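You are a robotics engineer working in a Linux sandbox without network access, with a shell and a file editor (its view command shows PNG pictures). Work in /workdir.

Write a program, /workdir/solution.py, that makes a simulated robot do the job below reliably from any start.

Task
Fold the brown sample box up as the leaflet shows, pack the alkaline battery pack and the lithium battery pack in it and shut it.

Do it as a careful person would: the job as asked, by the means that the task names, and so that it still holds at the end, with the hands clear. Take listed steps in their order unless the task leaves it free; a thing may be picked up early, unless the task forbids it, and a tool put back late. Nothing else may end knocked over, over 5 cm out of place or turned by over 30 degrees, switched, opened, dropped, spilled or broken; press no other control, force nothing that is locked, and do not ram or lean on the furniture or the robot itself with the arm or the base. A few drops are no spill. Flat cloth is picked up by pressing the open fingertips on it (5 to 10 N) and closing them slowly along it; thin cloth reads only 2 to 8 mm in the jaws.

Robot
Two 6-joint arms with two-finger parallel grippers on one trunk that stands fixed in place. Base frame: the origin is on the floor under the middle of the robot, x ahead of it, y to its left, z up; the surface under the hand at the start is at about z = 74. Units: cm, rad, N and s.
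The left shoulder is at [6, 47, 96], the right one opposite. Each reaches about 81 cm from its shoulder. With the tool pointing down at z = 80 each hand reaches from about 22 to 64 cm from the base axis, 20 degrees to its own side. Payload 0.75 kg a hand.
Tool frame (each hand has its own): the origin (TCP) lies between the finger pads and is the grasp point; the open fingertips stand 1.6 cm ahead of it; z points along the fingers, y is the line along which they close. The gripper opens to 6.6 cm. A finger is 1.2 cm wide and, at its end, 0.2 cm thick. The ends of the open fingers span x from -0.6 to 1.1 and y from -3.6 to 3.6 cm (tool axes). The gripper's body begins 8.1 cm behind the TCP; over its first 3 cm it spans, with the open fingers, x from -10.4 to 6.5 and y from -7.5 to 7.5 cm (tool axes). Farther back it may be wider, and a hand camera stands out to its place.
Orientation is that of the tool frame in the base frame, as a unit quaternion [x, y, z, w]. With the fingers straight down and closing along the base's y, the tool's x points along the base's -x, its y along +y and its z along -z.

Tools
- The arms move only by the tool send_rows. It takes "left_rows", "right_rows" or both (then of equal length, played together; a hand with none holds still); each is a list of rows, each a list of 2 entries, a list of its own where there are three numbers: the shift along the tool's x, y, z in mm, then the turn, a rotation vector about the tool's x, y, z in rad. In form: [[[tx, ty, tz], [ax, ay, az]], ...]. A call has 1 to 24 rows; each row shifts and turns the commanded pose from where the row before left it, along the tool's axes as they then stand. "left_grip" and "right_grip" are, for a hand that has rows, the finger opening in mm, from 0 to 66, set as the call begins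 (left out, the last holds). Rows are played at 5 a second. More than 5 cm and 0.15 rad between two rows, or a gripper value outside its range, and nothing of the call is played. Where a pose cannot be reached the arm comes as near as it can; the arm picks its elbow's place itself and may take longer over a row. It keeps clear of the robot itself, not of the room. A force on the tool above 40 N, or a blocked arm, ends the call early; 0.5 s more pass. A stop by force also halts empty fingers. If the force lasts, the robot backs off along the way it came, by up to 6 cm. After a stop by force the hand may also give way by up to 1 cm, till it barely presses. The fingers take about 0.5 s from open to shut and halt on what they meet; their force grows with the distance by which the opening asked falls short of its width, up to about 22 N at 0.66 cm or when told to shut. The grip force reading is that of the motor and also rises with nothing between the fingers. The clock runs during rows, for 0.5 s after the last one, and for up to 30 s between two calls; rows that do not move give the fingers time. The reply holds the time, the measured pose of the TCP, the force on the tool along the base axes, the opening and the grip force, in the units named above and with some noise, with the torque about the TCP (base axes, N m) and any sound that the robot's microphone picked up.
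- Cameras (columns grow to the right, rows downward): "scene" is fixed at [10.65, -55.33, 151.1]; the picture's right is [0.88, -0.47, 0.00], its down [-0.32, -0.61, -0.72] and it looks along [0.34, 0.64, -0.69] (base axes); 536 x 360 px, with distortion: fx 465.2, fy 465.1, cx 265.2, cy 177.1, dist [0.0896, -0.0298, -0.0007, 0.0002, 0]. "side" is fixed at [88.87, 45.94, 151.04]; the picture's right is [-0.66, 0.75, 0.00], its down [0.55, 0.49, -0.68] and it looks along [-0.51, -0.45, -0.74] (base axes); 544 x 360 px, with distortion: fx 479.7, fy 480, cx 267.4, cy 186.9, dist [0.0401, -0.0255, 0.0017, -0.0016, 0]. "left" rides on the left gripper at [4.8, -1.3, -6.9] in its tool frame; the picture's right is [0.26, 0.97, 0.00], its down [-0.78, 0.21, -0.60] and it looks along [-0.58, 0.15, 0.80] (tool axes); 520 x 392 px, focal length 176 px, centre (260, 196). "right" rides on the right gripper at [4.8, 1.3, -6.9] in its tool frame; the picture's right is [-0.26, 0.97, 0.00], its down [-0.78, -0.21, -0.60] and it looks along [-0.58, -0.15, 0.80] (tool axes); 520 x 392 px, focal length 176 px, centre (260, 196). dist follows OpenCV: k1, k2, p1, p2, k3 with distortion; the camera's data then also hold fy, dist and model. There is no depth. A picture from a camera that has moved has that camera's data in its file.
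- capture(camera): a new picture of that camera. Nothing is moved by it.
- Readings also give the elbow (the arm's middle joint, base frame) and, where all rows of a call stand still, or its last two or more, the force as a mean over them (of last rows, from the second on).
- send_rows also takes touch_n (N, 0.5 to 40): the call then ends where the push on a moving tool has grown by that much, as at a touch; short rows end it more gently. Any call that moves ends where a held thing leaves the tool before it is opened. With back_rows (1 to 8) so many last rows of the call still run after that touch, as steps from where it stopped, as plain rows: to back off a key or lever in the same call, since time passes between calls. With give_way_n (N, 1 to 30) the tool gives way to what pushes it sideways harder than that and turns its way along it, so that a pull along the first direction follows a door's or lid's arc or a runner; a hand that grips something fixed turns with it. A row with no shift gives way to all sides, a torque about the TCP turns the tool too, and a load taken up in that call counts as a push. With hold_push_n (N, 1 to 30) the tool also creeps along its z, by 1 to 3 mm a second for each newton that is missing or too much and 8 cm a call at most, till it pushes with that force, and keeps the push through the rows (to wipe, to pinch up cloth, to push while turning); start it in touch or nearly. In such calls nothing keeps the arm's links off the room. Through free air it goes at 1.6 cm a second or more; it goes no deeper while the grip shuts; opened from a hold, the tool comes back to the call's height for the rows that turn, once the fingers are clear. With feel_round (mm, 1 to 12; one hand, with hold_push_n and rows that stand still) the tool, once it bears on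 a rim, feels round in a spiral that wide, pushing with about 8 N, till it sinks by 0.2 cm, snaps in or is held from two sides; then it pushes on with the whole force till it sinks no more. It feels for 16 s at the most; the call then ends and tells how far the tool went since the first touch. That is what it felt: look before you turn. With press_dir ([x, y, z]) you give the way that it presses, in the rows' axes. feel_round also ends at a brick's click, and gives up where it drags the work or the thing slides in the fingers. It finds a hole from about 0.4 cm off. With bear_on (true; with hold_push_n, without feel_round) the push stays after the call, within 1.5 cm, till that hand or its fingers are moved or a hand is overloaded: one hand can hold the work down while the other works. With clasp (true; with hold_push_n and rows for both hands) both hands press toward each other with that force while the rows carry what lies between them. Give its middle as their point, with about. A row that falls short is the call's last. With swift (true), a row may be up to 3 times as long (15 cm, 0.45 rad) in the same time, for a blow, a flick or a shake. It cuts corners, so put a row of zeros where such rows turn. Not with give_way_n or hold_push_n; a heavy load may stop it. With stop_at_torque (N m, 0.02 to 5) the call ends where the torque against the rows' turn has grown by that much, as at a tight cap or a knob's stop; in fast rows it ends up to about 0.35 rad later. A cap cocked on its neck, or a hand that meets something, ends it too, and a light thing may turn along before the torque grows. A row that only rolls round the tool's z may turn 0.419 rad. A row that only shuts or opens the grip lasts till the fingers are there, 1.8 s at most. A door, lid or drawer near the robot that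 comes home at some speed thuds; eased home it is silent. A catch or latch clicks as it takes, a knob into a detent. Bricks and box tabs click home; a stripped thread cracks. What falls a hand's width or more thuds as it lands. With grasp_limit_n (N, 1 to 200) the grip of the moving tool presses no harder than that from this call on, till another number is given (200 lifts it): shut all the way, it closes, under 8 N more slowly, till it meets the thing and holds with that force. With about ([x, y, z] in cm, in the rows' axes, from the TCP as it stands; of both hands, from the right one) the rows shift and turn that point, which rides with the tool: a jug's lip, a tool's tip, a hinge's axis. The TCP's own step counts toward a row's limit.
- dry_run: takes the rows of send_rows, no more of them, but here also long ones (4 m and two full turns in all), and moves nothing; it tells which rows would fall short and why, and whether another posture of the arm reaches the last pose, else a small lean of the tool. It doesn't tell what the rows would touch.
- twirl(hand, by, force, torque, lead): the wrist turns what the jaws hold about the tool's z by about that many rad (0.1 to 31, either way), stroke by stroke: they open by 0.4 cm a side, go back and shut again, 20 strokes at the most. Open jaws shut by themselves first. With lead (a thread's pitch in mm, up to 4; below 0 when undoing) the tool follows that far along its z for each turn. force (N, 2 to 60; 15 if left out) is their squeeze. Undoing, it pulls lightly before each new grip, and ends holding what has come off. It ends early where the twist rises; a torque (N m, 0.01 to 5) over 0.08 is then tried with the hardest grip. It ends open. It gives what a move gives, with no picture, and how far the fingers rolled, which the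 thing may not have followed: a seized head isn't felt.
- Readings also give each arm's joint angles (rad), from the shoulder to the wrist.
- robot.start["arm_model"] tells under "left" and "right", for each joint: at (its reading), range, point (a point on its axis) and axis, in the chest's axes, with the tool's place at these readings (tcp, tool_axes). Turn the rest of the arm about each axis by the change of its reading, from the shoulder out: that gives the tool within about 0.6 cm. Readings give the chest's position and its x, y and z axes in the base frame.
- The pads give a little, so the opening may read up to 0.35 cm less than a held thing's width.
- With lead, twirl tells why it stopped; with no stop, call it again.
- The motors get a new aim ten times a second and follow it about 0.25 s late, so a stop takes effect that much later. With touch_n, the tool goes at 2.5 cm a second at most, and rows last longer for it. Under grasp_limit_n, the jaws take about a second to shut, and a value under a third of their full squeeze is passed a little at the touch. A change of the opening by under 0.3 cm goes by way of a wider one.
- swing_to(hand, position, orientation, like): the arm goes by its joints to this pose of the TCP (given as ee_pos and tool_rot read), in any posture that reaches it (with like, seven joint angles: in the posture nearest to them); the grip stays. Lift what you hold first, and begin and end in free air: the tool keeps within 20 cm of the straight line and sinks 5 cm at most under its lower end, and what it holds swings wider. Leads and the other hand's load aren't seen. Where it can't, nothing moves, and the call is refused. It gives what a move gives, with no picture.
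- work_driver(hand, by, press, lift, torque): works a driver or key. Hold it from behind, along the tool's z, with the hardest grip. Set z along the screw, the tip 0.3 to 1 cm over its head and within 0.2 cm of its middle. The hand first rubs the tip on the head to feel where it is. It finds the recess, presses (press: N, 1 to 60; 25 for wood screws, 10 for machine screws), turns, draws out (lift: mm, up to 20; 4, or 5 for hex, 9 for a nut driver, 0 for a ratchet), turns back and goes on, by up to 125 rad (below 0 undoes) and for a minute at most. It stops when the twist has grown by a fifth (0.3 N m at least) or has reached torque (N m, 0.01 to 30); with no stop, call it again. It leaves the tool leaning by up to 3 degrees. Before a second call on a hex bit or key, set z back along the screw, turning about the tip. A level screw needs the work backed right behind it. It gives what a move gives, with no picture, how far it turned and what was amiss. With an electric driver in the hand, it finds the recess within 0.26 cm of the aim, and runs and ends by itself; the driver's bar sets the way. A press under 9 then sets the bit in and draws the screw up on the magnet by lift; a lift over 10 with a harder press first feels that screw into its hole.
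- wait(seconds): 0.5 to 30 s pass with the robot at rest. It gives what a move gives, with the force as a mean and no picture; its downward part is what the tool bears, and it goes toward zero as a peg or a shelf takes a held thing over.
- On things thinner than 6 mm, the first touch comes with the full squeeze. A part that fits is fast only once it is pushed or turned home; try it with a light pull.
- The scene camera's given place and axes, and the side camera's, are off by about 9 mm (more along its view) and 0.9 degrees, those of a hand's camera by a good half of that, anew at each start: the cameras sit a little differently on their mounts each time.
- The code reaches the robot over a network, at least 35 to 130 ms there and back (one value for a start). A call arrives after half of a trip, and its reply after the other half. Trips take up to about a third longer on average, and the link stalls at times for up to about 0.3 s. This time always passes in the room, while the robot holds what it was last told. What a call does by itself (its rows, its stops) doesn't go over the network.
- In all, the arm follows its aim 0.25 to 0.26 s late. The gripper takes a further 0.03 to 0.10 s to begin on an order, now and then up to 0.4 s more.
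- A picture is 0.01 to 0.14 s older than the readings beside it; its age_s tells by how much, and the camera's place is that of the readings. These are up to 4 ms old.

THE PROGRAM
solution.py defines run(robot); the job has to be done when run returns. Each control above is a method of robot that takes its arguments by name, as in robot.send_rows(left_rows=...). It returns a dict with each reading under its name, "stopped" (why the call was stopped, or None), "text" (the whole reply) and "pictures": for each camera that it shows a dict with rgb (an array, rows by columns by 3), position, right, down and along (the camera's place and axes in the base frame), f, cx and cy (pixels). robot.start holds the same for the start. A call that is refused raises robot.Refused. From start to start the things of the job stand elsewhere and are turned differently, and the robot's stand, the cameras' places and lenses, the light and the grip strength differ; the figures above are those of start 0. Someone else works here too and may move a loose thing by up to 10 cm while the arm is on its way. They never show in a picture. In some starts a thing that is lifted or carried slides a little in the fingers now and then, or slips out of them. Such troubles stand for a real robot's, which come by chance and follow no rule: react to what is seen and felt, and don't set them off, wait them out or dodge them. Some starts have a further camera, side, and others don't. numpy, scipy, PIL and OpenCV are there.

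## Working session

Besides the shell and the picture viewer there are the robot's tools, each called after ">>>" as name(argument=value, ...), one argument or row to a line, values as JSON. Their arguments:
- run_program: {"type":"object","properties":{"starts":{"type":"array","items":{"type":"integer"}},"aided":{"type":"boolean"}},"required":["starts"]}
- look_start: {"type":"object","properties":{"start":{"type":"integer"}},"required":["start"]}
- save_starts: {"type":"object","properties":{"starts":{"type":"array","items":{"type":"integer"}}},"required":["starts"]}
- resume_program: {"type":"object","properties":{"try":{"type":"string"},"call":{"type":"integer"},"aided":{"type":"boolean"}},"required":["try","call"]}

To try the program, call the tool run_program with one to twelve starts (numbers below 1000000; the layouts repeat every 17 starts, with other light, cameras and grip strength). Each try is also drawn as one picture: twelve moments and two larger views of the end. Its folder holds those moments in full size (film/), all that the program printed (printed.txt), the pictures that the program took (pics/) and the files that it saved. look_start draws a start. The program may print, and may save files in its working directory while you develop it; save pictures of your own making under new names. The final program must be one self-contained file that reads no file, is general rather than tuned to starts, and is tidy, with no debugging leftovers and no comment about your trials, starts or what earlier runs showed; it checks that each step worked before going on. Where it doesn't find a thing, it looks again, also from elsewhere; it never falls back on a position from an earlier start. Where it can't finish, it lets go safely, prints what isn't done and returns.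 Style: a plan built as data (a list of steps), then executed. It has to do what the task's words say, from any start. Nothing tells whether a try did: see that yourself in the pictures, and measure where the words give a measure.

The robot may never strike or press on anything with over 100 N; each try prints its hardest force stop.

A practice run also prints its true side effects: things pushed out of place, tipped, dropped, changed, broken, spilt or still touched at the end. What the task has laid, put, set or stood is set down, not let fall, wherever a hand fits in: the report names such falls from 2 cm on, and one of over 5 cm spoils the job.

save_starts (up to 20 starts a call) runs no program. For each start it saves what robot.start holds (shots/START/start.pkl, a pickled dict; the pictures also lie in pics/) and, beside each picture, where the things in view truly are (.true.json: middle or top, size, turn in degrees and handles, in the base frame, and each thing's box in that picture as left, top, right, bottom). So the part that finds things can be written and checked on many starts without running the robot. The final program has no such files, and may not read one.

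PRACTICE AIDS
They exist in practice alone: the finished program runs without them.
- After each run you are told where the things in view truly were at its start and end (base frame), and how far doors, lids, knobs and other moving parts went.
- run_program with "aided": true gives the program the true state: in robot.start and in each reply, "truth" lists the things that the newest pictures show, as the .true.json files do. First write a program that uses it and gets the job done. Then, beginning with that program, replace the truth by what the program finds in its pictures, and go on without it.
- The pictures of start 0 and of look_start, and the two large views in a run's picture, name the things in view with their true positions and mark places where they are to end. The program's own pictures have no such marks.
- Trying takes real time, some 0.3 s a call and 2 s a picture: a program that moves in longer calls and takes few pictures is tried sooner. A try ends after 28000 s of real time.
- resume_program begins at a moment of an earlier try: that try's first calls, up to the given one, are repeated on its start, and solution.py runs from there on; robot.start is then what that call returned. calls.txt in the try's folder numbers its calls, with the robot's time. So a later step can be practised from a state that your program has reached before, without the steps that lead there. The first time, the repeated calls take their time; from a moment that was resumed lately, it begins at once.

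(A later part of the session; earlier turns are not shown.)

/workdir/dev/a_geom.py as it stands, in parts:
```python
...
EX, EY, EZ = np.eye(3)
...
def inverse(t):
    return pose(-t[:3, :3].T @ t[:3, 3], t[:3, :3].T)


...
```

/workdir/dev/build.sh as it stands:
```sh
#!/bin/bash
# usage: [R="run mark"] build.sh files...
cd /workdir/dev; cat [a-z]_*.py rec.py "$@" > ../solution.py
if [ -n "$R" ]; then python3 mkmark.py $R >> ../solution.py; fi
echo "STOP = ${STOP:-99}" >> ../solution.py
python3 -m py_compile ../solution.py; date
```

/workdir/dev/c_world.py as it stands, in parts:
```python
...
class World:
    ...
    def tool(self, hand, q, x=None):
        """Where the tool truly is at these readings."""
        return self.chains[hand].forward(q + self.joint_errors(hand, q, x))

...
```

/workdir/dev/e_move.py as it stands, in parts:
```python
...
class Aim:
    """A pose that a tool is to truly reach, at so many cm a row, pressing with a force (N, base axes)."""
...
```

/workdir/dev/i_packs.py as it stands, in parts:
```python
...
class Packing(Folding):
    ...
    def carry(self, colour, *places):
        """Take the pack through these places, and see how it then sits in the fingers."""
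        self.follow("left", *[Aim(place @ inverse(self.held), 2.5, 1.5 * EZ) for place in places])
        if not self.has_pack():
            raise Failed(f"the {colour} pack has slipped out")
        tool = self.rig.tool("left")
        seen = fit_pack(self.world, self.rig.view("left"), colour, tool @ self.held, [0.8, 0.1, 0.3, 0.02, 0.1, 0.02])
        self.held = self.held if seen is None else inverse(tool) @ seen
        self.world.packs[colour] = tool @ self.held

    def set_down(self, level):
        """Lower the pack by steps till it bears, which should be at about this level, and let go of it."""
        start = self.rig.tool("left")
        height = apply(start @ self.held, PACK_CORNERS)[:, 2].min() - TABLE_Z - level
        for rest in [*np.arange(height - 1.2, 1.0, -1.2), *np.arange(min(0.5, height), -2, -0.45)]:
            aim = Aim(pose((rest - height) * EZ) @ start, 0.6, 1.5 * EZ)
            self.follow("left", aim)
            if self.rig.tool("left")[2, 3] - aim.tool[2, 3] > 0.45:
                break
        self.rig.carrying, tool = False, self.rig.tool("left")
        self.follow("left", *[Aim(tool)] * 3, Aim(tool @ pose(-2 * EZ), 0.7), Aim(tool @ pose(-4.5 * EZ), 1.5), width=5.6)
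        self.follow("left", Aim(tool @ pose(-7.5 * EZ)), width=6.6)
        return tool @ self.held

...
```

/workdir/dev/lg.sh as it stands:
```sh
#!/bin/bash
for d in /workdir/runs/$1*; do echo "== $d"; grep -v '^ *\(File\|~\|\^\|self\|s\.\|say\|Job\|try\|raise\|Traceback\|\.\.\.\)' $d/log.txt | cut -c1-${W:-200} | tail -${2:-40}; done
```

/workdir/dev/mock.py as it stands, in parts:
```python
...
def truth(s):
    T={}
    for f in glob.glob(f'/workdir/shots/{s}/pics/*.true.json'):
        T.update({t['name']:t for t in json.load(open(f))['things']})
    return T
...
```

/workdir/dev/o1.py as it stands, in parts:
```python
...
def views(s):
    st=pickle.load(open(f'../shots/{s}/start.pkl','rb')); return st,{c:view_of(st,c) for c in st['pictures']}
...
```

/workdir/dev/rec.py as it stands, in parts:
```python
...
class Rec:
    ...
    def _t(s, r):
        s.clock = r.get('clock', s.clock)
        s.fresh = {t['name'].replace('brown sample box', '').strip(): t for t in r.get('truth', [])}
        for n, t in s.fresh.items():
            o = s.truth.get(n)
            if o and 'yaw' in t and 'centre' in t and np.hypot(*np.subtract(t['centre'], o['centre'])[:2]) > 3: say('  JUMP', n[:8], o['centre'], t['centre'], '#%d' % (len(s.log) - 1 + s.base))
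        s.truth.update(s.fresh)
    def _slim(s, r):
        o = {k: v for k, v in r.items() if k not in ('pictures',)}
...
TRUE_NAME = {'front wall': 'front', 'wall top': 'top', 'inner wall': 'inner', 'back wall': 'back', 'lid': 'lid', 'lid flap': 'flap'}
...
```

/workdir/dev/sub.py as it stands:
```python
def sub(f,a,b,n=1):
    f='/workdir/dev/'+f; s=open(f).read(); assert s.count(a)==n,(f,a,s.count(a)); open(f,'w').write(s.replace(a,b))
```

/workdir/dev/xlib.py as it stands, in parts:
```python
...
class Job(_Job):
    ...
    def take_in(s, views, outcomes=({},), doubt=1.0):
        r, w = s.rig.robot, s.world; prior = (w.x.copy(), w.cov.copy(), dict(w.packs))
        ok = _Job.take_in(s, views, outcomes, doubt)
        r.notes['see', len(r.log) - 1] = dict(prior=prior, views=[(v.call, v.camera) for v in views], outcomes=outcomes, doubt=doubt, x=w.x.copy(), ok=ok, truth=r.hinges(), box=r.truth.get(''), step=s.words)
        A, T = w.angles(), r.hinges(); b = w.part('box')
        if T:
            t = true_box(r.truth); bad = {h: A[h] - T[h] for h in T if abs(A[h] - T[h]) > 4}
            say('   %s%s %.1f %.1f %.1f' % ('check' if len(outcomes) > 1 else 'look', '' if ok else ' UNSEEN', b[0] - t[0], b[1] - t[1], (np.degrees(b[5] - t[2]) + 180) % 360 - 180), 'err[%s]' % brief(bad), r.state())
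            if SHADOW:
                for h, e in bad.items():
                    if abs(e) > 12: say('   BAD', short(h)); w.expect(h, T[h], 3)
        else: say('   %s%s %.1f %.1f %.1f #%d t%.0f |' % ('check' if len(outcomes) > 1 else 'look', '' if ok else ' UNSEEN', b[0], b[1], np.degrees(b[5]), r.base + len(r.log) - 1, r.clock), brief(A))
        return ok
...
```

>>> run_program(
  starts=[8,15],
  aided=true,
)

```text
start 8: the program ran to its end; ended at 123 s after 76 calls; force stops 0; side effects: none; picture: runs/049_start8/film.png
truly, at the start (base frame, cm): brown sample box middle [40.2, -19.1, 74.1], turned -177.0 degrees; alkaline battery pack middle [34.1, 10.8, 74.9], turned 12.0 degrees; brown sample box inside top [40.2, -19.2, 74.3], turned -177.0 degrees; lithium battery pack middle [58.9, 8.6, 74.9], turned -165.0 degrees; brown sample box back wall middle [40.7, -28.6, 74.1], turned to -0.0 degrees (shut 90.0, open 0.0); brown sample box left back ear middle [50.6, -28.0, 74.1], turned to 0.0 degrees (shut 90.0, open 0.0); brown sample box lid middle [41.1, -37.6, 74.1], turned to -0.0 degrees (shut 90.0, open 0.0); brown sample box left lid wing middle [50.2, -37.3, 74.1], turned to 0.0 degrees (shut 90.0, open 0.0); brown sample box left side middle [50.2, -18.5, 74.1], turned to 0.0 degrees (shut 90.0, open 0.0); brown sample box right back ear middle [30.7, -29.0, 74.1], turned to 0.0 degrees (shut 90.0, open 0.0); brown sample box right lid wing middle [32.1, -38.3, 74.1], turned to 0.0 degrees (shut 90.0, open 0.0); brown sample box inner wall middle [39.4, -5.2, 74.1], turned to 0.0 degrees (shut 90.0, open 0.0); box leaflet middle [69.9, -24.6, 87.3], turned -88.0 degrees; brown sample box right side middle [30.2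, -19.6, 74.1], turned to 0.0 degrees (shut 90.0, open 0.0); brown sample box lid flap middle [41.6, -46.1, 74.1], turned to 0.0 degrees (shut 90.0, open 0.0); brown sample box wall top middle [39.5, -7.4, 74.1], turned to 0.0 degrees (shut 90.0, open 0.0)
truly, at the end (base frame, cm): brown sample box middle [37.5, 0.0, 74.2], turned -177.0 degrees; alkaline battery pack middle [33.4, 37.4, 74.9], turned 0.0 degrees; brown sample box inside top [37.5, -0.2, 74.3], turned -177.0 degrees; lithium battery pack middle [33.5, 29.5, 74.9], turned 0.0 degrees; brown sample box wall top middle [37.0, 11.7, 74.2], turned to -0.1 degrees (shut 90.0, open 0.0); brown sample box inner wall middle [36.9, 13.8, 74.2], turned to 0.5 degrees (shut 90.0, open 0.0); brown sample box front wall middle [37.1, 9.5, 74.2], turned to -0.2 degrees (shut 90.0, open 0.0); brown sample box lid middle [38.4, -18.5, 74.1], turned to 0.1 degrees (shut 90.0, open 0.0); brown sample box back wall middle [38.0, -9.5, 74.2], turned to -0.0 degrees (shut 90.0, open 0.0); brown sample box right lid wing middle [29.4, -19.2, 74.2], turned to 0.4 degrees (shut 90.0, open 0.0); brown sample box left front ear middle [47.0, 10.0, 74.2], turned to 0.1 degrees (shut 90.0, open 0.0); brown sample box left lid wing middle [47.5, -18.3, 74.2], turned to 0.7 degrees (shut 90.0, open 0.0); brown sample box lid flap middle [38.9, -27.1, 74.2], turned to 0.5 degrees (shut 90.0, open 0.0); brown sample box right front ear middle [27.1, 9.1, 74.2], turned to 0.3 degrees (shut 90.0, open 0.0); brown sample box right back ear middle [28.0, -10.0, 74.2], turned to 0.1 degrees (shut 90.0, open 0.0); brown sample box left back ear middle [48.0, -9.0, 74.2], turned to 0.2 degrees (shut 90.0, open 0.0)
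truly, parts that move: brown sample box back wall turns from 90 (shut) to 0 (open) degrees: -0 at the start, -0.1 to -0 on the way, -0 at the end; brown sample box left back ear turns from 90 (shut) to 0 (open) degrees: 0 at the start, 0 to 0.2 on the way, 0.2 at the end; brown sample box lid turns from 90 (shut) to 0 (open) degrees: -0 at the start, -0 to 0.1 on the way, 0.1 at the end; brown sample box left lid wing turns from 90 (shut) to 0 (open) degrees: 0 at the start, 0 to 0.7 on the way, 0.7 at the end; brown sample box left side turns from 90 (shut) to 0 (open) degrees: 0 at the start, 0 to 0 on the way, 0 at the end; brown sample box right back ear turns from 90 (shut) to 0 (open) degrees: 0 at the start, 0 to 0.1 on the way, 0.1 at the end; brown sample box right lid wing turns from 90 (shut) to 0 (open) degrees: 0 at the start, 0 to 0.4 on the way, 0.4 at the end; brown sample box inner wall turns from 90 (shut) to 0 (open) degrees: 0 at the start, 0 to 0.5 on the way, 0.5 at the end
DONE #72 t121 37.5 0.0 -177 |

start 15: the program ran to its end; ended at 100 s after 72 calls; force stops 0; side effects: none; picture: runs/049_start15/film.png
truly, at the start (base frame, cm): brown sample box middle [38.3, -17.6, 74.1], turned 148.0 degrees; alkaline battery pack middle [33.0, 15.2, 74.9], turned 9.0 degrees; brown sample box inside top [38.2, -17.7, 74.3], turned 148.0 degrees; lithium battery pack middle [49.3, 1.0, 74.9], turned 5.0 degrees; brown sample box back wall middle [33.2, -25.7, 74.1], turned to -0.0 degrees (shut 90.0, open 0.0); brown sample box left side middle [46.8, -22.9, 74.1], turned to 0.0 degrees (shut 90.0, open 0.0); brown sample box right side middle [29.8, -12.3, 74.1], turned to 0.0 degrees (shut 90.0, open 0.0); brown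 sample box front wall middle [43.3, -9.5, 74.1], turned to -0.0 degrees (shut 90.0, open 0.0); brown sample box left back ear middle [41.7, -30.9, 74.1], turned to 0.0 degrees (shut 90.0, open 0.0); brown sample box right back ear middle [24.8, -20.3, 74.1], turned to 0.0 degrees (shut 90.0, open 0.0); brown sample box wall top middle [44.5, -7.6, 74.1], turned to 0.0 degrees (shut 90.0, open 0.0); brown sample box left front ear middle [51.8, -14.7, 74.1], turned to 0.0 degrees (shut 90.0, open 0.0); brown sample box right front ear middle [34.9, -4.1, 74.1], turned to 0.0 degrees (shut 90.0, open 0.0); brown sample box inner wall middle [45.6, -5.8, 74.1], turned to 0.0 degrees (shut 90.0, open 0.0); brown sample box lid middle [28.4, -33.3, 74.1], turned to -0.0 degrees (shut 90.0, open 0.0); brown sample box left lid wing middle [36.0, -38.3, 74.1], turned to 0.0 degrees (shut 90.0, open 0.0)
truly, at the end (base frame, cm): brown sample box middle [38.3, 2.4, 74.2], turned -179.0 degrees; alkaline battery pack middle [33.7, 37.8, 74.9], turned 0.0 degrees; brown sample box inside top [38.3, 2.3, 74.3], turned -179.0 degrees; lithium battery pack middle [34.0, 29.9, 74.9], turned 0.0 degrees; brown sample box front wall middle [38.2, 12.0, 74.1], turned to 0.0 degrees (shut 90.0, open 0.0); brown sample box wall top middle [38.2, 14.1, 74.2], turned to 1.3 degrees (shut 90.0, open 0.0); brown sample box lid middle [38.5, -16.1, 74.1], turned to 0.1 degrees (shut 90.0, open 0.0); brown sample box inner wall middle [38.2, 16.3, 74.2], turned to -0.0 degrees (shut 90.0, open 0.0); brown sample box lid flap middle [38.6, -24.7, 74.2], turned to 0.5 degrees (shut 90.0, open 0.0); brown sample box left lid wing middle [47.6, -16.3, 74.2], turned to 0.3 degrees (shut 90.0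, open 0.0); brown sample box right lid wing middle [29.4, -16.5, 74.2], turned to 1.0 degrees (shut 90.0, open 0.0); brown sample box left front ear middle [48.2, 12.1, 74.2], turned to 0.1 degrees (shut 90.0, open 0.0); brown sample box back wall middle [38.4, -7.1, 74.2], turned to -0.1 degrees (shut 90.0, open 0.0); brown sample box right front ear middle [28.2, 11.9, 74.2], turned to 0.3 degrees (shut 90.0, open 0.0); brown sample box left back ear middle [48.4, -6.9, 74.2], turned to 0.2 degrees (shut 90.0, open 0.0); brown sample box left side middle [48.3, 2.5, 74.2], turned to 0.1 degrees (shut 90.0, open 0.0)
truly, parts that move: brown sample box back wall turns from 90 (shut) to 0 (open) degrees: -0 at the start, -0.1 to -0 on the way, -0.1 at the end; brown sample box left side turns from 90 (shut) to 0 (open) degrees: 0 at the start, 0 to 0.1 on the way, 0.1 at the end; brown sample box right side turns from 90 (shut) to 0 (open) degrees: 0 at the start, 0 to 0.4 on the way, 0.4 at the end; brown sample box front wall turns from 90 (shut) to 0 (open) degrees: -0 at the start, -0.2 to -0 on the way, 0 at the end; brown sample box left back ear turns from 90 (shut) to 0 (open) degrees: 0 at the start, 0 to 0.2 on the way, 0.2 at the end; brown sample box right back ear turns from 90 (shut) to 0 (open) degrees: 0 at the start, 0 to 0 on the way, 0 at the end; brown sample box wall top turns from 90 (shut) to 0 (open) degrees: 0 at the start, 0 to 1.4 on the way, 1.3 at the end; brown sample box left front ear turns from 90 (shut) to 0 (open) degrees: 0 at the start, 0 to 0.1 on the way, 0.1 at the end
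DONE #68 t99 38.3 2.4 -179 |
```

```bash
cd /workdir/dev; W=170 ./lg.sh 049 70;  W=170 ./lg.sh 050 70
```

```text
== /workdir/runs/049_start15
room {1: np.float64(38.0), -1: np.float64(38.0)} [ 38.27 -17.87  -0.02   0.    -0.     2.58] #2 t2 38.3 -17.6 148 | 
STEP 0 move the packs out of the way attempt 0 #3 t13 38.3 -17.6 148 | 
   see red 32.8 14.8 74.8 9 tilt 1 w 6.60 ([33.0, 15.2, 74.9], 9.0, 0) #6
   see red 32.8 14.8 74.8 9 tilt 0 w 6.60 ([33.0, 15.2, 74.9], 9.0, 0) #8
  l 22.0 -24.5 3.1 e 0.1 0.0 -0.3 F -1 -1 -8 #11 t20 38.3 -17.6 148 | 
   carry red 32.7 14.7 77.1 10 tilt 0 w 4.96 ([32.9, 15.0, 77.3], 10.0, 0) #12
  JUMP alkaline [32.9, 15.0, 77.3] [33.4, 37.9, 77.6] #13
  l 33.8 -44.4 3.2 e 0.2 0.0 -0.2 F -8 -1 -7 #13 t23 38.3 -17.6 148 | 
   carry red 33.3 37.8 77.3 -0 tilt 1 w 4.96 ([33.4, 38.0, 77.6], 0.0, 1) #14
  l 34.0 -44.3 1.7 e 0.2 -0.1 0.0 F -1 0 3 #15 t25 38.3 -17.6 148 | 
  l 34.0 -44.3 1.1 e -0.1 -0.0 0.0 F 6 1 3 #16 t26 38.3 -17.6 148 | 
  l 34.0 -44.3 0.7 e 0.0 -0.0 -0.0 F -2 -1 2 #17 t26 38.3 -17.6 148 | 
  l 34.0 -44.3 0.2 e -0.3 -0.1 0.2 F 8 2 8 #18 t27 38.3 -17.6 148 | 
  l 34.0 -44.3 -0.2 e -0.4 -0.2 0.5 F 2 -1 27 #19 t28 38.3 -17.6 148 | 
   see red 33.8 37.7 74.9 0 tilt 2 w 6.60 ([33.7, 37.8, 74.9], 0.0, 0) #22
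STEP 0 move the packs out of the way attempt 1 #22 t31 38.3 -17.6 148 | 
   see blue 49.0 0.2 74.4 8 tilt 7 w 0.00 ([49.3, 1.0, 74.9], 5.0, 0) #24
  JUMP lithium  [49.3, 1.0, 74.9] [43.0, 6.3, 74.9] #25
  l 8.5 -22.3 1.5 e 0.3 -0.0 0.4 F 7 -2 3 #25 t38 38.3 -17.6 148 | 
   see blue 43.9 7.1 74.8 3 tilt 0 w 6.56 ([44.1, 7.5, 74.9], 3.0, 0) #34
   see blue 43.9 7.1 74.7 3 tilt 0 w 6.56 ([44.1, 7.5, 74.9], 3.0, 0) #36
  l 8.6 -24.1 2.9 e 0.1 -0.0 -0.4 F -1 1 -7 #39 t58 38.3 -17.6 148 | 
   carry blue 43.8 7.2 76.9 3 tilt 1 w 4.92 ([44.1, 7.5, 77.2], 3.0, 0) #40
  JUMP lithium  [44.1, 7.5, 77.2] [33.5, 30.0, 77.5] #41
  l 29.4 -37.7 3.2 e 0.2 0.0 -0.3 F -9 1 -7 #41 t60 38.3 -17.6 148 | 
   carry blue 33.4 29.8 77.3 -0 tilt 0 w 4.92 ([33.5, 30.1, 77.5], 0.0, 1) #42
  l 29.5 -37.7 1.7 e 0.0 -0.1 0.0 F -1 -0 3 #43 t62 38.3 -17.6 148 | 
  l 29.5 -37.7 1.1 e -0.1 -0.0 0.1 F 8 -1 2 #44 t63 38.3 -17.6 148 | 
  l 29.5 -37.7 0.6 e -0.0 -0.1 0.0 F -2 -1 4 #45 t64 38.3 -17.6 148 | 
  l 29.5 -37.7 0.2 e -0.3 -0.1 0.2 F 7 -0 7 #46 t64 38.3 -17.6 148 | 
  l 29.5 -37.7 -0.3 e -0.5 -0.1 0.6 F -5 -2 20 #47 t65 38.3 -17.6 148 | 
   see blue 34.0 29.6 74.9 -0 tilt 1 w 6.60 ([34.0, 29.9, 74.9], 0.0, 0) #50
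STEP 1 draw the blank within reach attempt 0 #50 t69 38.3 -17.6 148 | 
   look -0.3 -0.1 -0.7 err[] #52 t72 38.3 -17.6 148 | 
   look -0.3 -0.2 0.1 err[] #54 t78 38.3 -17.6 148 | 
  JUMP  [38.3, -17.6, 74.2] [39.1, 1.5, 74.2] #56
   look -0.1 -0.1 -0.2 err[] #58 t87 39.1 1.6 176 | 
   look -0.5 -0.2 0.0 err[] #59 t87 39.1 1.6 176 | 
STEP 1 draw the blank within reach attempt 1 #59 t87 39.1 1.6 176 | 
   look -0.3 -0.0 -0.4 err[] #61 t90 39.1 1.6 176 | 
   look -0.3 -0.1 -0.1 err[] #63 t92 39.1 1.6 176 | 
   look -0.3 -0.1 -0.6 err[] #67 t99 38.3 2.4 -179 | 
   look -0.3 -0.1 -0.3 err[] #68 t99 38.3 2.4 -179 | 
PRINT DONE #68 t99 38.3 2.4 -179 | 
== /workdir/runs/049_start8
room {1: np.float64(41.21723779704327), -1: np.float64(38.0)} [ 40.49 -19.02   0.02  -0.    -0.     3.2 ] #2 t2 40.2 -19.1 -177 | 
STEP 0 move the packs out of the way attempt 0 #3 t15 40.2 -19.1 -177 | 
   see red 34.1 10.7 74.7 13 tilt 2 w 6.60 ([34.1, 10.8, 74.9], 12.0, 0) #6
   see red 34.0 10.8 74.5 13 tilt 1 w 6.60 ([34.1, 10.8, 74.9], 12.0, 0) #8
  l 4.8 -30.1 2.8 e 0.0 -0.1 -0.5 F -0 1 -9 #11 t22 40.2 -19.1 -177 | 
   carry red 33.9 11.0 76.7 13 tilt 1 w 4.96 ([34.1, 11.1, 77.1], 12.0, 1) #12
  JUMP alkaline [34.1, 11.1, 77.1] [33.3, 37.4, 77.6] #13
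  l 3.8 -57.0 3.2 e 0.0 0.2 -0.3 F -8 5 -7 #13 t25 40.2 -19.1 -177 | 
   carry red 33.5 37.5 77.3 0 tilt 1 w 4.96 ([33.3, 37.5, 77.6], 0.0, 0) #14
  l 3.9 -56.8 1.7 e 0.1 -0.1 -0.0 F 0 2 3 #15 t27 40.2 -19.1 -177 | 
  l 3.9 -56.8 1.1 e -0.0 -0.1 -0.0 F -1 -0 4 #16 t28 40.2 -19.1 -177 | 
  l 3.9 -56.8 0.7 e 0.0 0.1 -0.1 F -0 0 4 #17 t28 40.2 -19.1 -177 | 
  l 3.9 -56.8 0.2 e -0.1 0.0 0.1 F 1 -0 7 #18 t29 40.2 -19.1 -177 | 
  l 3.9 -56.8 -0.2 e -0.0 -0.0 0.5 F 5 -1 23 #19 t30 40.2 -19.1 -177 | 
   see red 33.6 37.5 74.8 0 tilt 2 w 6.60 ([33.4, 37.4, 74.9], 0.0, 0) #22
STEP 0 move the packs out of the way attempt 1 #22 t33 40.2 -19.1 -177 | 
   see blue 59.0 8.2 74.7 16 tilt 1 w 0.00 ([58.9, 8.6, 74.9], -165.0, 0) #24
  JUMP lithium  [58.9, 8.6, 74.9] [55.8, 1.3, 74.9] #25
  l -12.4 -28.8 1.8 e 1.2 -0.5 -1.8 F -6 4 -5 #25 t40 40.2 -19.1 -177 | 
   see blue 55.8 1.0 74.7 11 tilt 2 w 0.00 ([55.8, 1.3, 74.9], -169.0, 0) #34
  JUMP lithium  [55.8, 1.3, 74.9] [48.7, 5.6, 74.9] #35
  l -9.8 -23.6 1.9 e 0.3 -0.3 0.0 F -13 13 4 #35 t60 40.2 -19.1 -177 | 
   see blue 49.6 6.8 74.6 9 tilt 3 w 6.56 ([49.7, 7.0, 74.9], -172.0, 0) #46
   see blue 49.6 6.8 74.6 9 tilt 2 w 6.56 ([49.7, 7.0, 74.9], -172.0, 0) #48
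  l -10.7 -25.1 3.1 e 0.2 -0.0 -0.9 F 1 -3 -7 #51 t90 40.2 -19.1 -177 | 
   carry blue 49.3 6.6 76.3 9 tilt 0 w 4.92 ([49.5, 6.7, 76.7], -172.0, 1) #52
  JUMP lithium  [49.5, 6.7, 76.7] [35.6, 26.6, 77.2] #53
  JUMP lithium  [35.6, 26.6, 77.2] [33.3, 29.7, 77.4] #54
  l 4.5 -49.0 3.5 e 0.2 -0.0 -0.5 F -10 5 -7 #54 t97 40.2 -19.1 -177 | 
   carry blue 33.3 29.8 77.0 -180 tilt 1 w 4.92 ([33.3, 29.7, 77.4], 0.0, 0) #55
  l 4.7 -49.1 1.5 e -0.0 0.1 0.0 F -3 2 4 #56 t98 40.2 -19.1 -177 | 
  l 4.7 -49.1 1.0 e -0.1 -0.0 -0.0 F 8 -4 3 #57 t99 40.2 -19.1 -177 | 
  l 4.7 -49.1 0.6 e -0.2 0.2 0.0 F 8 -5 3 #58 t100 40.2 -19.1 -177 | 
  l 4.7 -49.1 0.1 e -0.3 0.2 0.4 F -4 3 15 #59 t100 40.2 -19.1 -177 | 
  l 4.7 -49.1 -0.3 e -0.3 0.2 0.8 F 2 -2 27 #60 t102 40.2 -19.1 -177 | 
   see blue 33.7 29.6 74.6 180 tilt 3 w 6.60 ([33.5, 29.5, 74.9], 0.0, 0) #63
STEP 1 draw the blank within reach attempt 0 #63 t105 40.2 -19.1 -177 | 
   look 0.0 0.2 0.5 err[] #65 t108 40.2 -19.1 -177 | 
   look 0.5 0.6 0.4 err[] #67 t113 40.2 -19.1 -177 | 
  JUMP  [40.3, -19.0, 74.1] [37.6, -0.1, 74.2] #69
   look 0.2 0.5 0.3 err[] #71 t121 37.5 0.0 -177 | 
   look 0.3 0.5 -0.1 err[] #72 t121 37.5 0.0 -177 | 
PRINT DONE #72 t121 37.5 0.0 -177 | 
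== /workdir/runs/050*grep: /workdir/runs/050*/log.txt: No such file or directory
```

```bash
cd /workdir/dev
python3 - <<'E'
from sub import *
sub('i_packs.py','Aim(place @ inverse(self.held), 2.5, 1.5 * EZ)','Aim(place @ inverse(self.held), 2.5, 3.5 * EZ)')
sub('i_packs.py','-2, -0.45)]','-2, -0.35)]')
sub('i_packs.py','aim.tool[2, 3] > 0.45','aim.tool[2, 3] > 0.28')
sub('rec.py',"        s.truth.update(s.fresh)\n","        s.truth.update(s.fresh); s.when = getattr(s, 'when', None) if 'when' in s.__dict__ else {}\n        s.when.update({TRUE_NAME[n]: len(s.log) - 1 for n in s.fresh if n in TRUE_NAME})\n")
sub('xlib.py',"if abs(e) > 12:","if abs(e) > 12 and r.when.get(h, -9) >= views[-1].call - 1:")
sub('rec.py',"if o and 'yaw' in t and 'centre' in t and np.hypot(*np.subtract(t['centre'], o['centre'])[:2]) > 3:","if o and 'yaw' in t and 'centre' in t and t['centre'][2] < 75.3 and np.hypot(*np.subtract(t['centre'], o['centre'])[:2]) > 3.6:")
E
./build.sh xlib.py
```

```text
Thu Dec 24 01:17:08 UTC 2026
```

>>> run_program(
  starts=[22,33,17,27,28,32,21,25,24,19],
  aided=true,
)

```text
start 22: the program ran to its end; ended at 240 s after 144 calls; force stops 1, the hardest at 40 N; side effects: none; picture: runs/050_start22/film.png
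truly, at the start (base frame, cm): brown sample box middle [33.8, -14.9, 74.1], turned 1.0 degrees; alkaline battery pack middle [31.4, 23.9, 74.9], turned -98.0 degrees; brown sample box inside top [33.8, -14.7, 74.3], turned 1.0 degrees; lithium battery pack middle [45.2, 20.2, 74.9], turned -84.0 degrees; brown sample box lid flap middle [33.4, 12.2, 74.1], turned to 0.0 degrees (shut 90.0, open 0.0); brown sample box right lid wing middle [42.6, 4.0, 74.1], turned to 0.0 degrees (shut 90.0, open 0.0); brown sample box lid middle [33.5, 3.6, 74.1], turned to -0.0 degrees (shut 90.0, open 0.0); brown sample box left lid wing middle [24.4, 3.7, 74.1], turned to 0.0 degrees (shut 90.0, open 0.0); brown sample box back wall middle [33.6, -5.4, 74.1], turned to -0.0 degrees (shut 90.0, open 0.0); brown sample box right side middle [43.8, -14.8, 74.1], turned to 0.0 degrees (shut 90.0, open 0.0); brown sample box left side middle [23.7, -15.0, 74.1], turned to 0.0 degrees (shut 90.0, open 0.0); brown sample box right back ear middle [43.6, -5.3, 74.1], turned to 0.0 degrees (shut 90.0, open 0.0); brown sample box left back ear middle [23.6, -5.6, 74.1], turned to 0.0 degrees (shut 90.0, open 0.0); brown sample box front wall middle [33.9, -24.4, 74.1], turned to -0.0 degrees (shut 90.0, open 0.0); brown sample box wall top middle [33.9, -26.6, 74.1], turned to 0.0 degrees (shut 90.0, open 0.0); brown sample box right front ear middle [43.9, -24.4, 74.1], turned to 0.0 degrees (shut 90.0, open 0.0)
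truly, at the end (base frame, cm): brown sample box middle [33.6, -1.8, 74.1], turned 0.0 degrees; alkaline battery pack middle [32.9, 46.7, 74.9], turned 0.0 degrees; brown sample box inside top [33.6, -1.7, 74.3], turned 0.0 degrees; lithium battery pack middle [32.7, 38.9, 74.9], turned 0.0 degrees; brown sample box right lid wing middle [42.8, 16.9, 74.2], turned to 0.4 degrees (shut 90.0, open 0.0); brown sample box lid middle [33.7, 16.7, 74.2], turned to -0.0 degrees (shut 90.0, open 0.0); brown sample box inner wall middle [33.6, -15.7, 74.3], turned to 0.4 degrees (shut 90.0, open 0.0); brown sample box right front ear middle [43.6, -11.5, 74.2], turned to 0.1 degrees (shut 90.0, open 0.0); brown sample box wall top middle [33.6, -13.6, 74.2], turned to 1.0 degrees (shut 90.0, open 0.0); brown sample box front wall middle [33.6, -11.4, 74.2], turned to 0.7 degrees (shut 90.0, open 0.0); brown sample box lid flap middle [33.7, 25.2, 74.2], turned to 0.6 degrees (shut 90.0, open 0.0); brown sample box right back ear middle [43.6, 7.6, 74.2], turned to -0.0 degrees (shut 90.0, open 0.0); brown sample box back wall middle [33.7, 7.7, 74.2], turned to 0.0 degrees (shut 90.0, open 0.0); brown sample box left lid wing middle [24.6, 17.0, 74.2], turned to 1.5 degrees (shut 90.0, open 0.0); brown sample box right side middle [43.6, -1.9, 74.2], turned to 0.8 degrees (shut 90.0, open 0.0); brown sample box left front ear middle [23.6, -11.4, 74.4], turned to 0.5 degrees (shut 90.0, open 0.0)
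truly, parts that move: brown sample box lid flap turns from 90 (shut) to 0 (open) degrees: 0 at the start, 0 to 0.6 on the way, 0.6 at the end; brown sample box right lid wing turns from 90 (shut) to 0 (open) degrees: 0 at the start, 0 to 0.4 on the way, 0.4 at the end; brown sample box lid turns from 90 (shut) to 0 (open) degrees: -0 at the start, -0 to 0.1 on the way, -0 at the end; brown sample box left lid wing turns from 90 (shut) to 0 (open) degrees: 0 at the start, 0 to 1.5 on the way, 1.5 at the end; brown sample box back wall turns from 90 (shut) to 0 (open) degrees: -0 at the start, -0.1 to 1.3 on the way, 0 at the end; brown sample box right side turns from 90 (shut) to 0 (open) degrees: 0 at the start, 0 to 0.8 on the way, 0.8 at the end; brown sample box left side turns from 90 (shut) to 0 (open) degrees: 0 at the start, 0 to 8.1 on the way, 8.1 at the end; brown sample box right back ear turns from 90 (shut) to 0 (open) degrees: 0 at the start, 0 to 0.1 on the way, -0 at the end
draw the blank within reach: a move was stopped: stopped in row 5 (right hand): the force on the tool passed its limit at 40 N (the readings are from 
lift the near side off the table: a move was stopped: out of reach
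lift the near side off the table: a move was stopped: out of reach
lift the near side off the table: a move was stopped: out of reach
lift the near side off the table: a move was stopped: out of reach
STOPPED 5 attempts were in vain ['lift the near side off the table']

start 33: the program ran to its end; ended at 517 s after 259 calls; force stops 0; side effects: none; picture: runs/050_start33/film.png
truly, at the start (base frame, cm): brown sample box middle [29.9, -16.1, 74.1], turned -156.0 degrees; alkaline battery pack middle [30.7, 16.3, 74.9], turned 172.0 degrees; brown sample box inside top [30.0, -16.3, 74.3], turned -156.0 degrees; lithium battery pack middle [50.9, 7.9, 74.9], turned 136.0 degrees; brown sample box back wall middle [33.8, -24.8, 74.1], turned to -0.0 degrees (shut 90.0, open 0.0); box leaflet middle [59.5, -20.6, 87.3], turned -91.0 degrees; brown sample box lid middle [37.4, -33.0, 74.1], turned to -0.0 degrees (shut 90.0, open 0.0); brown sample box left back ear middle [42.8, -20.7, 74.1], turned to 0.0 degrees (shut 90.0, open 0.0); brown sample box left lid wing middle [45.8, -29.6, 74.1], turned to 0.0 degrees (shut 90.0, open 0.0); brown sample box left front ear middle [35.2, -3.3, 74.1], turned to 0.0 degrees (shut 90.0, open 0.0); brown sample box inner wall middle [24.3, -3.4, 74.1], turned to 0.0 degrees (shut 90.0, open 0.0); brown sample box right back ear middle [24.6, -28.8, 74.1], turned to 0.0 degrees (shut 90.0, open 0.0); brown sample box right lid wing middle [29.2, -37.0, 74.1], turned to 0.0 degrees (shut 90.0, open 0.0); brown sample box left side middle [39.1, -12.1, 74.1], turned to 0.0 degrees (shut 90.0, open 0.0); brown sample box wall top middle [25.2, -5.4, 74.1], turned to 0.0 degrees (shut 90.0, open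 0.0); brown sample box lid flap middle [40.9, -40.9, 74.1], turned to 0.0 degrees (shut 90.0, open 0.0)
truly, at the end (base frame, cm): brown sample box middle [37.6, 1.2, 74.1], turned -177.0 degrees; alkaline battery pack middle [33.3, 38.4, 74.9], turned -178.0 degrees; brown sample box inside top [37.6, 1.0, 74.3], turned -177.0 degrees; lithium battery pack middle [33.3, 30.4, 74.9], turned -179.0 degrees; brown sample box lid middle [38.7, -17.3, 74.2], turned to 0.0 degrees (shut 90.0, open 0.0); brown sample box left front ear middle [45.7, 11.2, 75.9], turned to -8.5 degrees (shut 90.0, open 0.0); brown sample box inner wall middle [36.7, 15.0, 74.2], turned to 0.1 degrees (shut 90.0, open 0.0); brown sample box left back ear middle [46.9, -7.7, 75.9], turned to -8.5 degrees (shut 90.0, open 0.0); brown sample box wall top middle [36.8, 12.9, 74.2], turned to 0.4 degrees (shut 90.0, open 0.0); brown sample box back wall middle [38.1, -8.4, 74.1], turned to 0.0 degrees (shut 90.0, open 0.0); brown sample box left lid wing middle [47.8, -17.0, 74.2], turned to 1.3 degrees (shut 90.0, open 0.0); brown sample box front wall middle [37.0, 10.7, 74.2], turned to 0.2 degrees (shut 90.0, open 0.0); brown sample box lid flap middle [39.2, -25.9, 74.2], turned to 0.5 degrees (shut 90.0, open 0.0); brown sample box right lid wing middle [29.6, -18.1, 74.2], turned to 1.1 degrees (shut 90.0, open 0.0); brown sample box right back ear middle [28.3, -8.9, 74.8], turned to 0.9 degrees (shut 90.0, open 0.0); box leaflet middle [61.7, -20.3, 87.3], turned -92.0 degrees
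truly, parts that move: brown sample box back wall turns from 90 (shut) to 0 (open) degrees: -0 at the start, -0.1 to 13.2 on the way, 0 at the end; brown sample box lid turns from 90 (shut) to 0 (open) degrees: -0 at the start, -0.5 to 5.6 on the way, 0 at the end; brown sample box left back ear turns from 90 (shut) to 0 (open) degrees: 0 at the start, -23.2 to 1.2 on the way, -8.5 at the end; brown sample box left lid wing turns from 90 (shut) to 0 (open) degrees: 0 at the start, 0 to 5.8 on the way, 1.3 at the end; brown sample box left front ear turns from 90 (shut) to 0 (open) degrees: 0 at the start, -23.2 to 0.6 on the way, -8.5 at the end; brown sample box inner wall turns from 90 (shut) to 0 (open) degrees: 0 at the start, 0 to 0.2 on the way, 0.1 at the end; brown sample box right back ear turns from 90 (shut) to 0 (open) degrees: 0 at the start, 0 to 1.5 on the way, 0.9 at the end; brown sample box right lid wing turns from 90 (shut) to 0 (open) degrees: 0 at the start, 0 to 3.4 on the way, 1.1 at the end
lift the far side off the table: a move was stopped: out of reach
fold the near side up: a move was stopped: out of reach
fold the near side up: a move was stopped: out of reach
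fold the near side up: a move was stopped: out of reach
fold the near side up: a move was stopped: out of reach
STOPPED 4 attempts were in vain ['fold the near side up']

start 17: the program ran to its end; ended at 987 s after 480 calls; force stops 0; side effects: none; picture: runs/050_start17/film.png
truly, at the start (base frame, cm): brown sample box middle [48.7, -0.5, 74.1], turned -163.0 degrees; alkaline battery pack middle [38.2, 23.4, 74.9], turned -89.0 degrees; brown sample box inside top [48.7, -0.7, 74.3], turned -163.0 degrees; lithium battery pack middle [55.3, 24.2, 74.9], turned -143.0 degrees; brown sample box right back ear middle [41.9, -12.5, 74.1], turned to 0.0 degrees (shut 90.0, open 0.0); brown sample box right side middle [39.1, -3.4, 74.1], turned to 0.0 degrees (shut 90.0, open 0.0); brown sample box inner wall middle [44.7, 12.7, 74.1], turned to 0.0 degrees (shut 90.0, open 0.0); brown sample box wall top middle [45.3, 10.7, 74.1], turned to 0.0 degrees (shut 90.0, open 0.0); brown sample box right front ear middle [36.3, 5.8, 74.1], turned to 0.0 degrees (shut 90.0, open 0.0); brown sample box front wall middle [45.9, 8.6, 74.1], turned to -0.0 degrees (shut 90.0, open 0.0); brown sample box right lid wing middle [45.4, -21.1, 74.1], turned to 0.0 degrees (shut 90.0, open 0.0); brown sample box back wall middle [51.4, -9.6, 74.1], turned to -0.0 degrees (shut 90.0, open 0.0); brown sample box left front ear middle [55.5, 11.6, 74.1], turned to 0.0 degrees (shut 90.0, open 0.0); brown sample box lid middle [54.1, -18.3, 74.1], turned to -0.0 degrees (shut 90.0, open 0.0); brown sample box left back ear middle [61.0, -6.7, 74.1], turned to 0.0 degrees (shut 90.0, open 0.0); brown sample box left side middle [58.3, 2.4, 74.1], turned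 to 0.0 degrees (shut 90.0, open 0.0)
truly, at the end (base frame, cm): brown sample box middle [36.9, 4.3, 74.2], turned -174.0 degrees; alkaline battery pack middle [32.9, 37.2, 74.9], turned -1.0 degrees; brown sample box inside top [37.0, 4.1, 74.3], turned -174.0 degrees; lithium battery pack middle [33.0, 29.1, 74.9], turned -180.0 degrees; brown sample box wall top middle [36.1, 11.6, 77.9], turned to 89.6 degrees (shut 90.0, open 0.0); brown sample box inner wall middle [36.2, 11.2, 76.0], turned to 89.3 degrees (shut 90.0, open 0.0); brown sample box left side middle [45.1, 5.2, 76.0], turned to 88.8 degrees (shut 90.0, open 0.0); brown sample box right side middle [28.8, 3.4, 76.0], turned to 88.8 degrees (shut 90.0, open 0.0); brown sample box left back ear middle [43.8, -2.4, 76.0], turned to 88.3 degrees (shut 90.0, open 0.0); brown sample box right back ear middle [31.7, -3.7, 76.0], turned to 87.4 degrees (shut 90.0, open 0.0); brown sample box back wall middle [38.0, -5.2, 74.2], turned to 0.0 degrees (shut 90.0, open 0.0); brown sample box lid flap middle [39.8, -22.6, 74.2], turned to 0.4 degrees (shut 90.0, open 0.0); brown sample box lid middle [38.9, -14.1, 74.2], turned to -0.0 degrees (shut 90.0, open 0.0); brown sample box left lid wing middle [48.0, -13.4, 74.2], turned to 0.7 degrees (shut 90.0, open 0.0); brown sample box right lid wing middle [29.9, -15.4, 74.2], turned to 0.6 degrees (shut 90.0, open 0.0); box leaflet middle [74.0, 5.9, 87.3], turned -91.0 degrees
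truly, parts that move: brown sample box right back ear turns from 90 (shut) to 0 (open) degrees: 0 at the start, -56.8 to 151.6 on the way, 87.4 at the end; brown sample box right side turns from 90 (shut) to 0 (open) degrees: 0 at the start, -0.1 to 153.9 on the way, 88.8 at the end; brown sample box inner wall turns from 90 (shut) to 0 (open) degrees: 0 at the start, -0.2 to 110.8 on the way, 89.3 at the end; brown sample box wall top turns from 90 (shut) to 0 (open) degrees: 0 at the start, -0.1 to 98.7 on the way, 89.6 at the end; brown sample box right front ear turns from 90 (shut) to 0 (open) degrees: 0 at the start, -56.8 to 152.5 on the way, 89.4 at the end; brown sample box front wall turns from 90 (shut) to 0 (open) degrees: -0 at the start, -0.2 to 90.8 on the way, 89.2 at the end; brown sample box right lid wing turns from 90 (shut) to 0 (open) degrees: 0 at the start, 0 to 2.9 on the way, 0.6 at the end; brown sample box back wall turns from 90 (shut) to 0 (open) degrees: -0 at the start, -0.1 to 13.5 on the way, 0 at the end
STOPPED 8 attempts were in vain ['fold the back wall up with the lid']

start 27: the program ran to its end; ended at 775 s after 383 calls; force stops 3, the hardest at 46 N; side effects: none; picture: runs/050_start27/film.png
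truly, at the start (base frame, cm): brown sample box middle [47.3, -8.8, 74.1], turned 168.0 degrees; alkaline battery pack middle [44.7, 17.7, 74.9], turned 105.0 degrees; brown sample box inside top [47.2, -9.0, 74.3], turned 168.0 degrees; lithium battery pack middle [58.3, 11.1, 74.9], turned -176.0 degrees; brown sample box right back ear middle [35.5, -16.0, 74.1], turned to 0.0 degrees (shut 90.0, open 0.0); brown sample box right side middle [37.5, -6.7, 74.1], turned to 0.0 degrees (shut 90.0, open 0.0); brown sample box right lid wing middle [34.5, -25.3, 74.1], turned to 0.0 degrees (shut 90.0, open 0.0); brown sample box back wall middle [45.3, -18.1, 74.1], turned to -0.0 degrees (shut 90.0, open 0.0); brown sample box right front ear middle [39.5, 2.6, 74.1], turned to 0.0 degrees (shut 90.0, open 0.0); brown sample box lid middle [43.4, -26.9, 74.1], turned to -0.0 degrees (shut 90.0, open 0.0); brown sample box front wall middle [49.2, 0.5, 74.1], turned to -0.0 degrees (shut 90.0, open 0.0); brown sample box wall top middle [49.7, 2.7, 74.1], turned to 0.0 degrees (shut 90.0, open 0.0); brown sample box left back ear middle [55.1, -20.1, 74.1], turned to 0.0 degrees (shut 90.0, open 0.0); brown sample box lid flap middle [41.7, -35.3, 74.1], turned to 0.0 degrees (shut 90.0, open 0.0); brown sample box left side middle [57.1, -10.9, 74.1], turned to 0.0 degrees (shut 90.0, open 0.0); brown sample box inner wall middle [50.1, 4.8, 74.1], turned to 0.0 degrees (shut 90.0, open 0.0)
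truly, at the end (base frame, cm): brown sample box middle [37.9, 1.1, 74.2], turned 173.0 degrees; alkaline battery pack middle [32.6, 37.6, 74.9], turned -179.0 degrees; brown sample box inside top [37.9, 1.0, 74.3], turned 173.0 degrees; lithium battery pack middle [33.1, 29.6, 74.9], turned -179.0 degrees; brown sample box inner wall middle [38.8, 9.5, 77.9], turned to 65.0 degrees (shut 90.0, open 0.0); brown sample box wall top middle [39.1, 11.3, 77.1], turned to 55.9 degrees (shut 90.0, open 0.0); brown sample box front wall middle [38.9, 10.1, 75.5], turned to 44.7 degrees (shut 90.0, open 0.0); brown sample box lid middle [35.8, -17.3, 74.2], turned to -0.0 degrees (shut 90.0, open 0.0); brown sample box left lid wing middle [44.8, -18.6, 74.2], turned to 0.8 degrees (shut 90.0, open 0.0); brown sample box left back ear middle [43.2, -6.8, 76.2], turned to 91.5 degrees (shut 90.0, open 0.0); brown sample box right front ear middle [32.9, 9.0, 76.0], turned to 90.8 degrees (shut 90.0, open 0.0); brown sample box back wall middle [36.8, -8.3, 74.2], turned to 0.0 degrees (shut 90.0, open 0.0); brown sample box lid flap middle [34.8, -25.8, 74.2], turned to 0.2 degrees (shut 90.0, open 0.0); brown sample box right back ear middle [31.0, -5.6, 76.0], turned to 87.0 degrees (shut 90.0, open 0.0); brown sample box right lid wing middle [26.7, -16.5, 74.2], turned to 0.8 degrees (shut 90.0, open 0.0); brown sample box right side middle [29.8, 2.1, 76.0], turned to 89.3 degrees (shut 90.0, open 0.0)
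truly, parts that move: brown sample box right back ear turns from 90 (shut) to 0 (open) degrees: 0 at the start, -60.6 to 150.2 on the way, 87 at the end; brown sample box right side turns from 90 (shut) to 0 (open) degrees: 0 at the start, -0.1 to 155.1 on the way, 89.3 at the end; brown sample box right lid wing turns from 90 (shut) to 0 (open) degrees: 0 at the start, 0 to 2.8 on the way, 0.8 at the end; brown sample box back wall turns from 90 (shut) to 0 (open) degrees: -0 at the start, -0.1 to 13.7 on the way, 0 at the end; brown sample box right front ear turns from 90 (shut) to 0 (open) degrees: 0 at the start, -60.7 to 156.2 on the way, 90.8 at the end; brown sample box lid turns from 90 (shut) to 0 (open) degrees: -0 at the start, -0.6 to 5.9 on the way, -0 at the end; brown sample box front wall turns from 90 (shut) to 0 (open) degrees: -0 at the start, -0 to 91.2 on the way, 44.7 at the end; brown sample box wall top turns from 90 (shut) to 0 (open) degrees: 0 at the start, 0 to 98.6 on the way, 55.9 at the end
roll the inner wall over the ears till its tabs click: a move was stopped: stopped in row 1 (left hand): the force on the tool passed its limit at 46 
roll the inner wall over the ears till its tabs click: a move was stopped: stopped in row 10 (left hand): the force on the tool passed its limit at 40
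roll the inner wall over the ears till its tabs click: a move was stopped: stopped in row 9 (left hand): the force on the tool passed its limit at 40 
STOPPED 4 attempts were in vain ['roll the inner wall over the ears till its tabs click']

start 28: the program ran to its end; ended at 952 s after 479 calls; force stops 1, the hardest at 40 N; side effects: none; picture: runs/050_start28/film.png
truly, at the start (base frame, cm): brown sample box middle [41.4, -7.9, 74.1], turned 146.0 degrees; alkaline battery pack middle [35.6, 21.5, 74.9], turned 10.0 degrees; brown sample box inside top [41.3, -8.1, 74.3], turned 146.0 degrees; lithium battery pack middle [47.3, 12.8, 74.9], turned -179.0 degrees; brown sample box right front ear middle [38.6, 5.6, 74.1], turned to 0.0 degrees (shut 90.0, open 0.0); brown sample box back wall middle [36.0, -15.8, 74.1], turned to -0.0 degrees (shut 90.0, open 0.0); brown sample box right back ear middle [27.9, -10.1, 74.1], turned to 0.0 degrees (shut 90.0, open 0.0); brown sample box right side middle [33.2, -2.2, 74.1], turned to 0.0 degrees (shut 90.0, open 0.0); brown sample box lid middle [30.9, -23.2, 74.1], turned to -0.0 degrees (shut 90.0, open 0.0); brown sample box right lid wing middle [23.3, -18.3, 74.1], turned to 0.0 degrees (shut 90.0, open 0.0); brown sample box left back ear middle [44.3, -21.4, 74.1], turned to 0.0 degrees (shut 90.0, open 0.0); brown sample box inner wall middle [49.3, 3.5, 74.1], turned to 0.0 degrees (shut 90.0, open 0.0); brown sample box left side middle [49.7, -13.6, 74.1], turned to 0.0 degrees (shut 90.0, open 0.0); brown sample box front wall middle [46.8, -0.1, 74.1], turned to -0.0 degrees (shut 90.0, open 0.0); brown sample box wall top middle [48.1, 1.7, 74.1], turned to 0.0 degrees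 (shut 90.0, open 0.0); brown sample box left lid wing middle [38.3, -28.5, 74.1], turned to 0.0 degrees (shut 90.0, open 0.0)
truly, at the end (base frame, cm): brown sample box middle [37.9, 1.3, 74.1], turned -178.0 degrees; alkaline battery pack middle [33.5, 38.9, 74.9], turned 1.0 degrees; brown sample box inside top [37.9, 1.1, 74.3], turned -178.0 degrees; lithium battery pack middle [33.3, 30.6, 74.9], turned -179.0 degrees; brown sample box lid flap middle [38.7, -22.6, 84.8], turned to -5.2 degrees (shut 90.0, open 0.0); brown sample box lid middle [38.5, -15.4, 80.2], turned to -0.0 degrees (shut 90.0, open 0.0); brown sample box left lid wing middle [46.5, -14.6, 81.4], turned to 74.1 degrees (shut 90.0, open 0.0); brown sample box right lid wing middle [30.7, -15.1, 81.4], turned to 88.6 degrees (shut 90.0, open 0.0); brown sample box wall top middle [37.6, 8.6, 77.8], turned to 93.3 degrees (shut 90.0, open 0.0); brown sample box front wall middle [37.6, 9.0, 76.0], turned to 89.2 degrees (shut 90.0, open 0.0); brown sample box inner wall middle [37.7, 8.3, 76.0], turned to 85.6 degrees (shut 90.0, open 0.0); brown sample box back wall middle [38.2, -7.9, 75.2], turned to 33.5 degrees (shut 90.0, open 0.0); brown sample box left back ear middle [44.2, -5.9, 76.0], turned to 87.1 degrees (shut 90.0, open 0.0); brown sample box right back ear middle [32.1, -6.3, 76.0], turned to 88.8 degrees (shut 90.0, open 0.0); brown sample box left side middle [46.1, 1.6, 76.0], turned to 89.4 degrees (shut 90.0, open 0.0); brown sample box right side middle [29.7, 1.0, 76.0], turned to 89.4 degrees (shut 90.0, open 0.0)
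truly, parts that move: brown sample box right front ear turns from 90 (shut) to 0 (open) degrees: 0 at the start, -39 to 152.5 on the way, 89.4 at the end; brown sample box back wall turns from 90 (shut) to 0 (open) degrees: -0 at the start, -0.1 to 86.9 on the way, 33.5 at the end; brown sample box right back ear turns from 90 (shut) to 0 (open) degrees: 0 at the start, -39 to 153.6 on the way, 88.8 at the end; brown sample box right side turns from 90 (shut) to 0 (open) degrees: 0 at the start, 0 to 149.1 on the way, 89.4 at the end; brown sample box lid turns from 90 (shut) to 0 (open) degrees: -0 at the start, -4.9 to 19.6 on the way, -0 at the end; brown sample box right lid wing turns from 90 (shut) to 0 (open) degrees: 0 at the start, 0 to 150.2 on the way, 88.6 at the end; brown sample box left back ear turns from 90 (shut) to 0 (open) degrees: 0 at the start, -23.5 to 149.9 on the way, 87.1 at the end; brown sample box inner wall turns from 90 (shut) to 0 (open) degrees: 0 at the start, -0.1 to 109 on the way, 85.6 at the end
fold the far wing in: a move was stopped: out of reach
fold the far wing in: a move was stopped: stopped in row 3 (left hand): the force on the tool passed its limit at 40 N (the readings are from after th
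fold the far wing in: a move was stopped: out of reach
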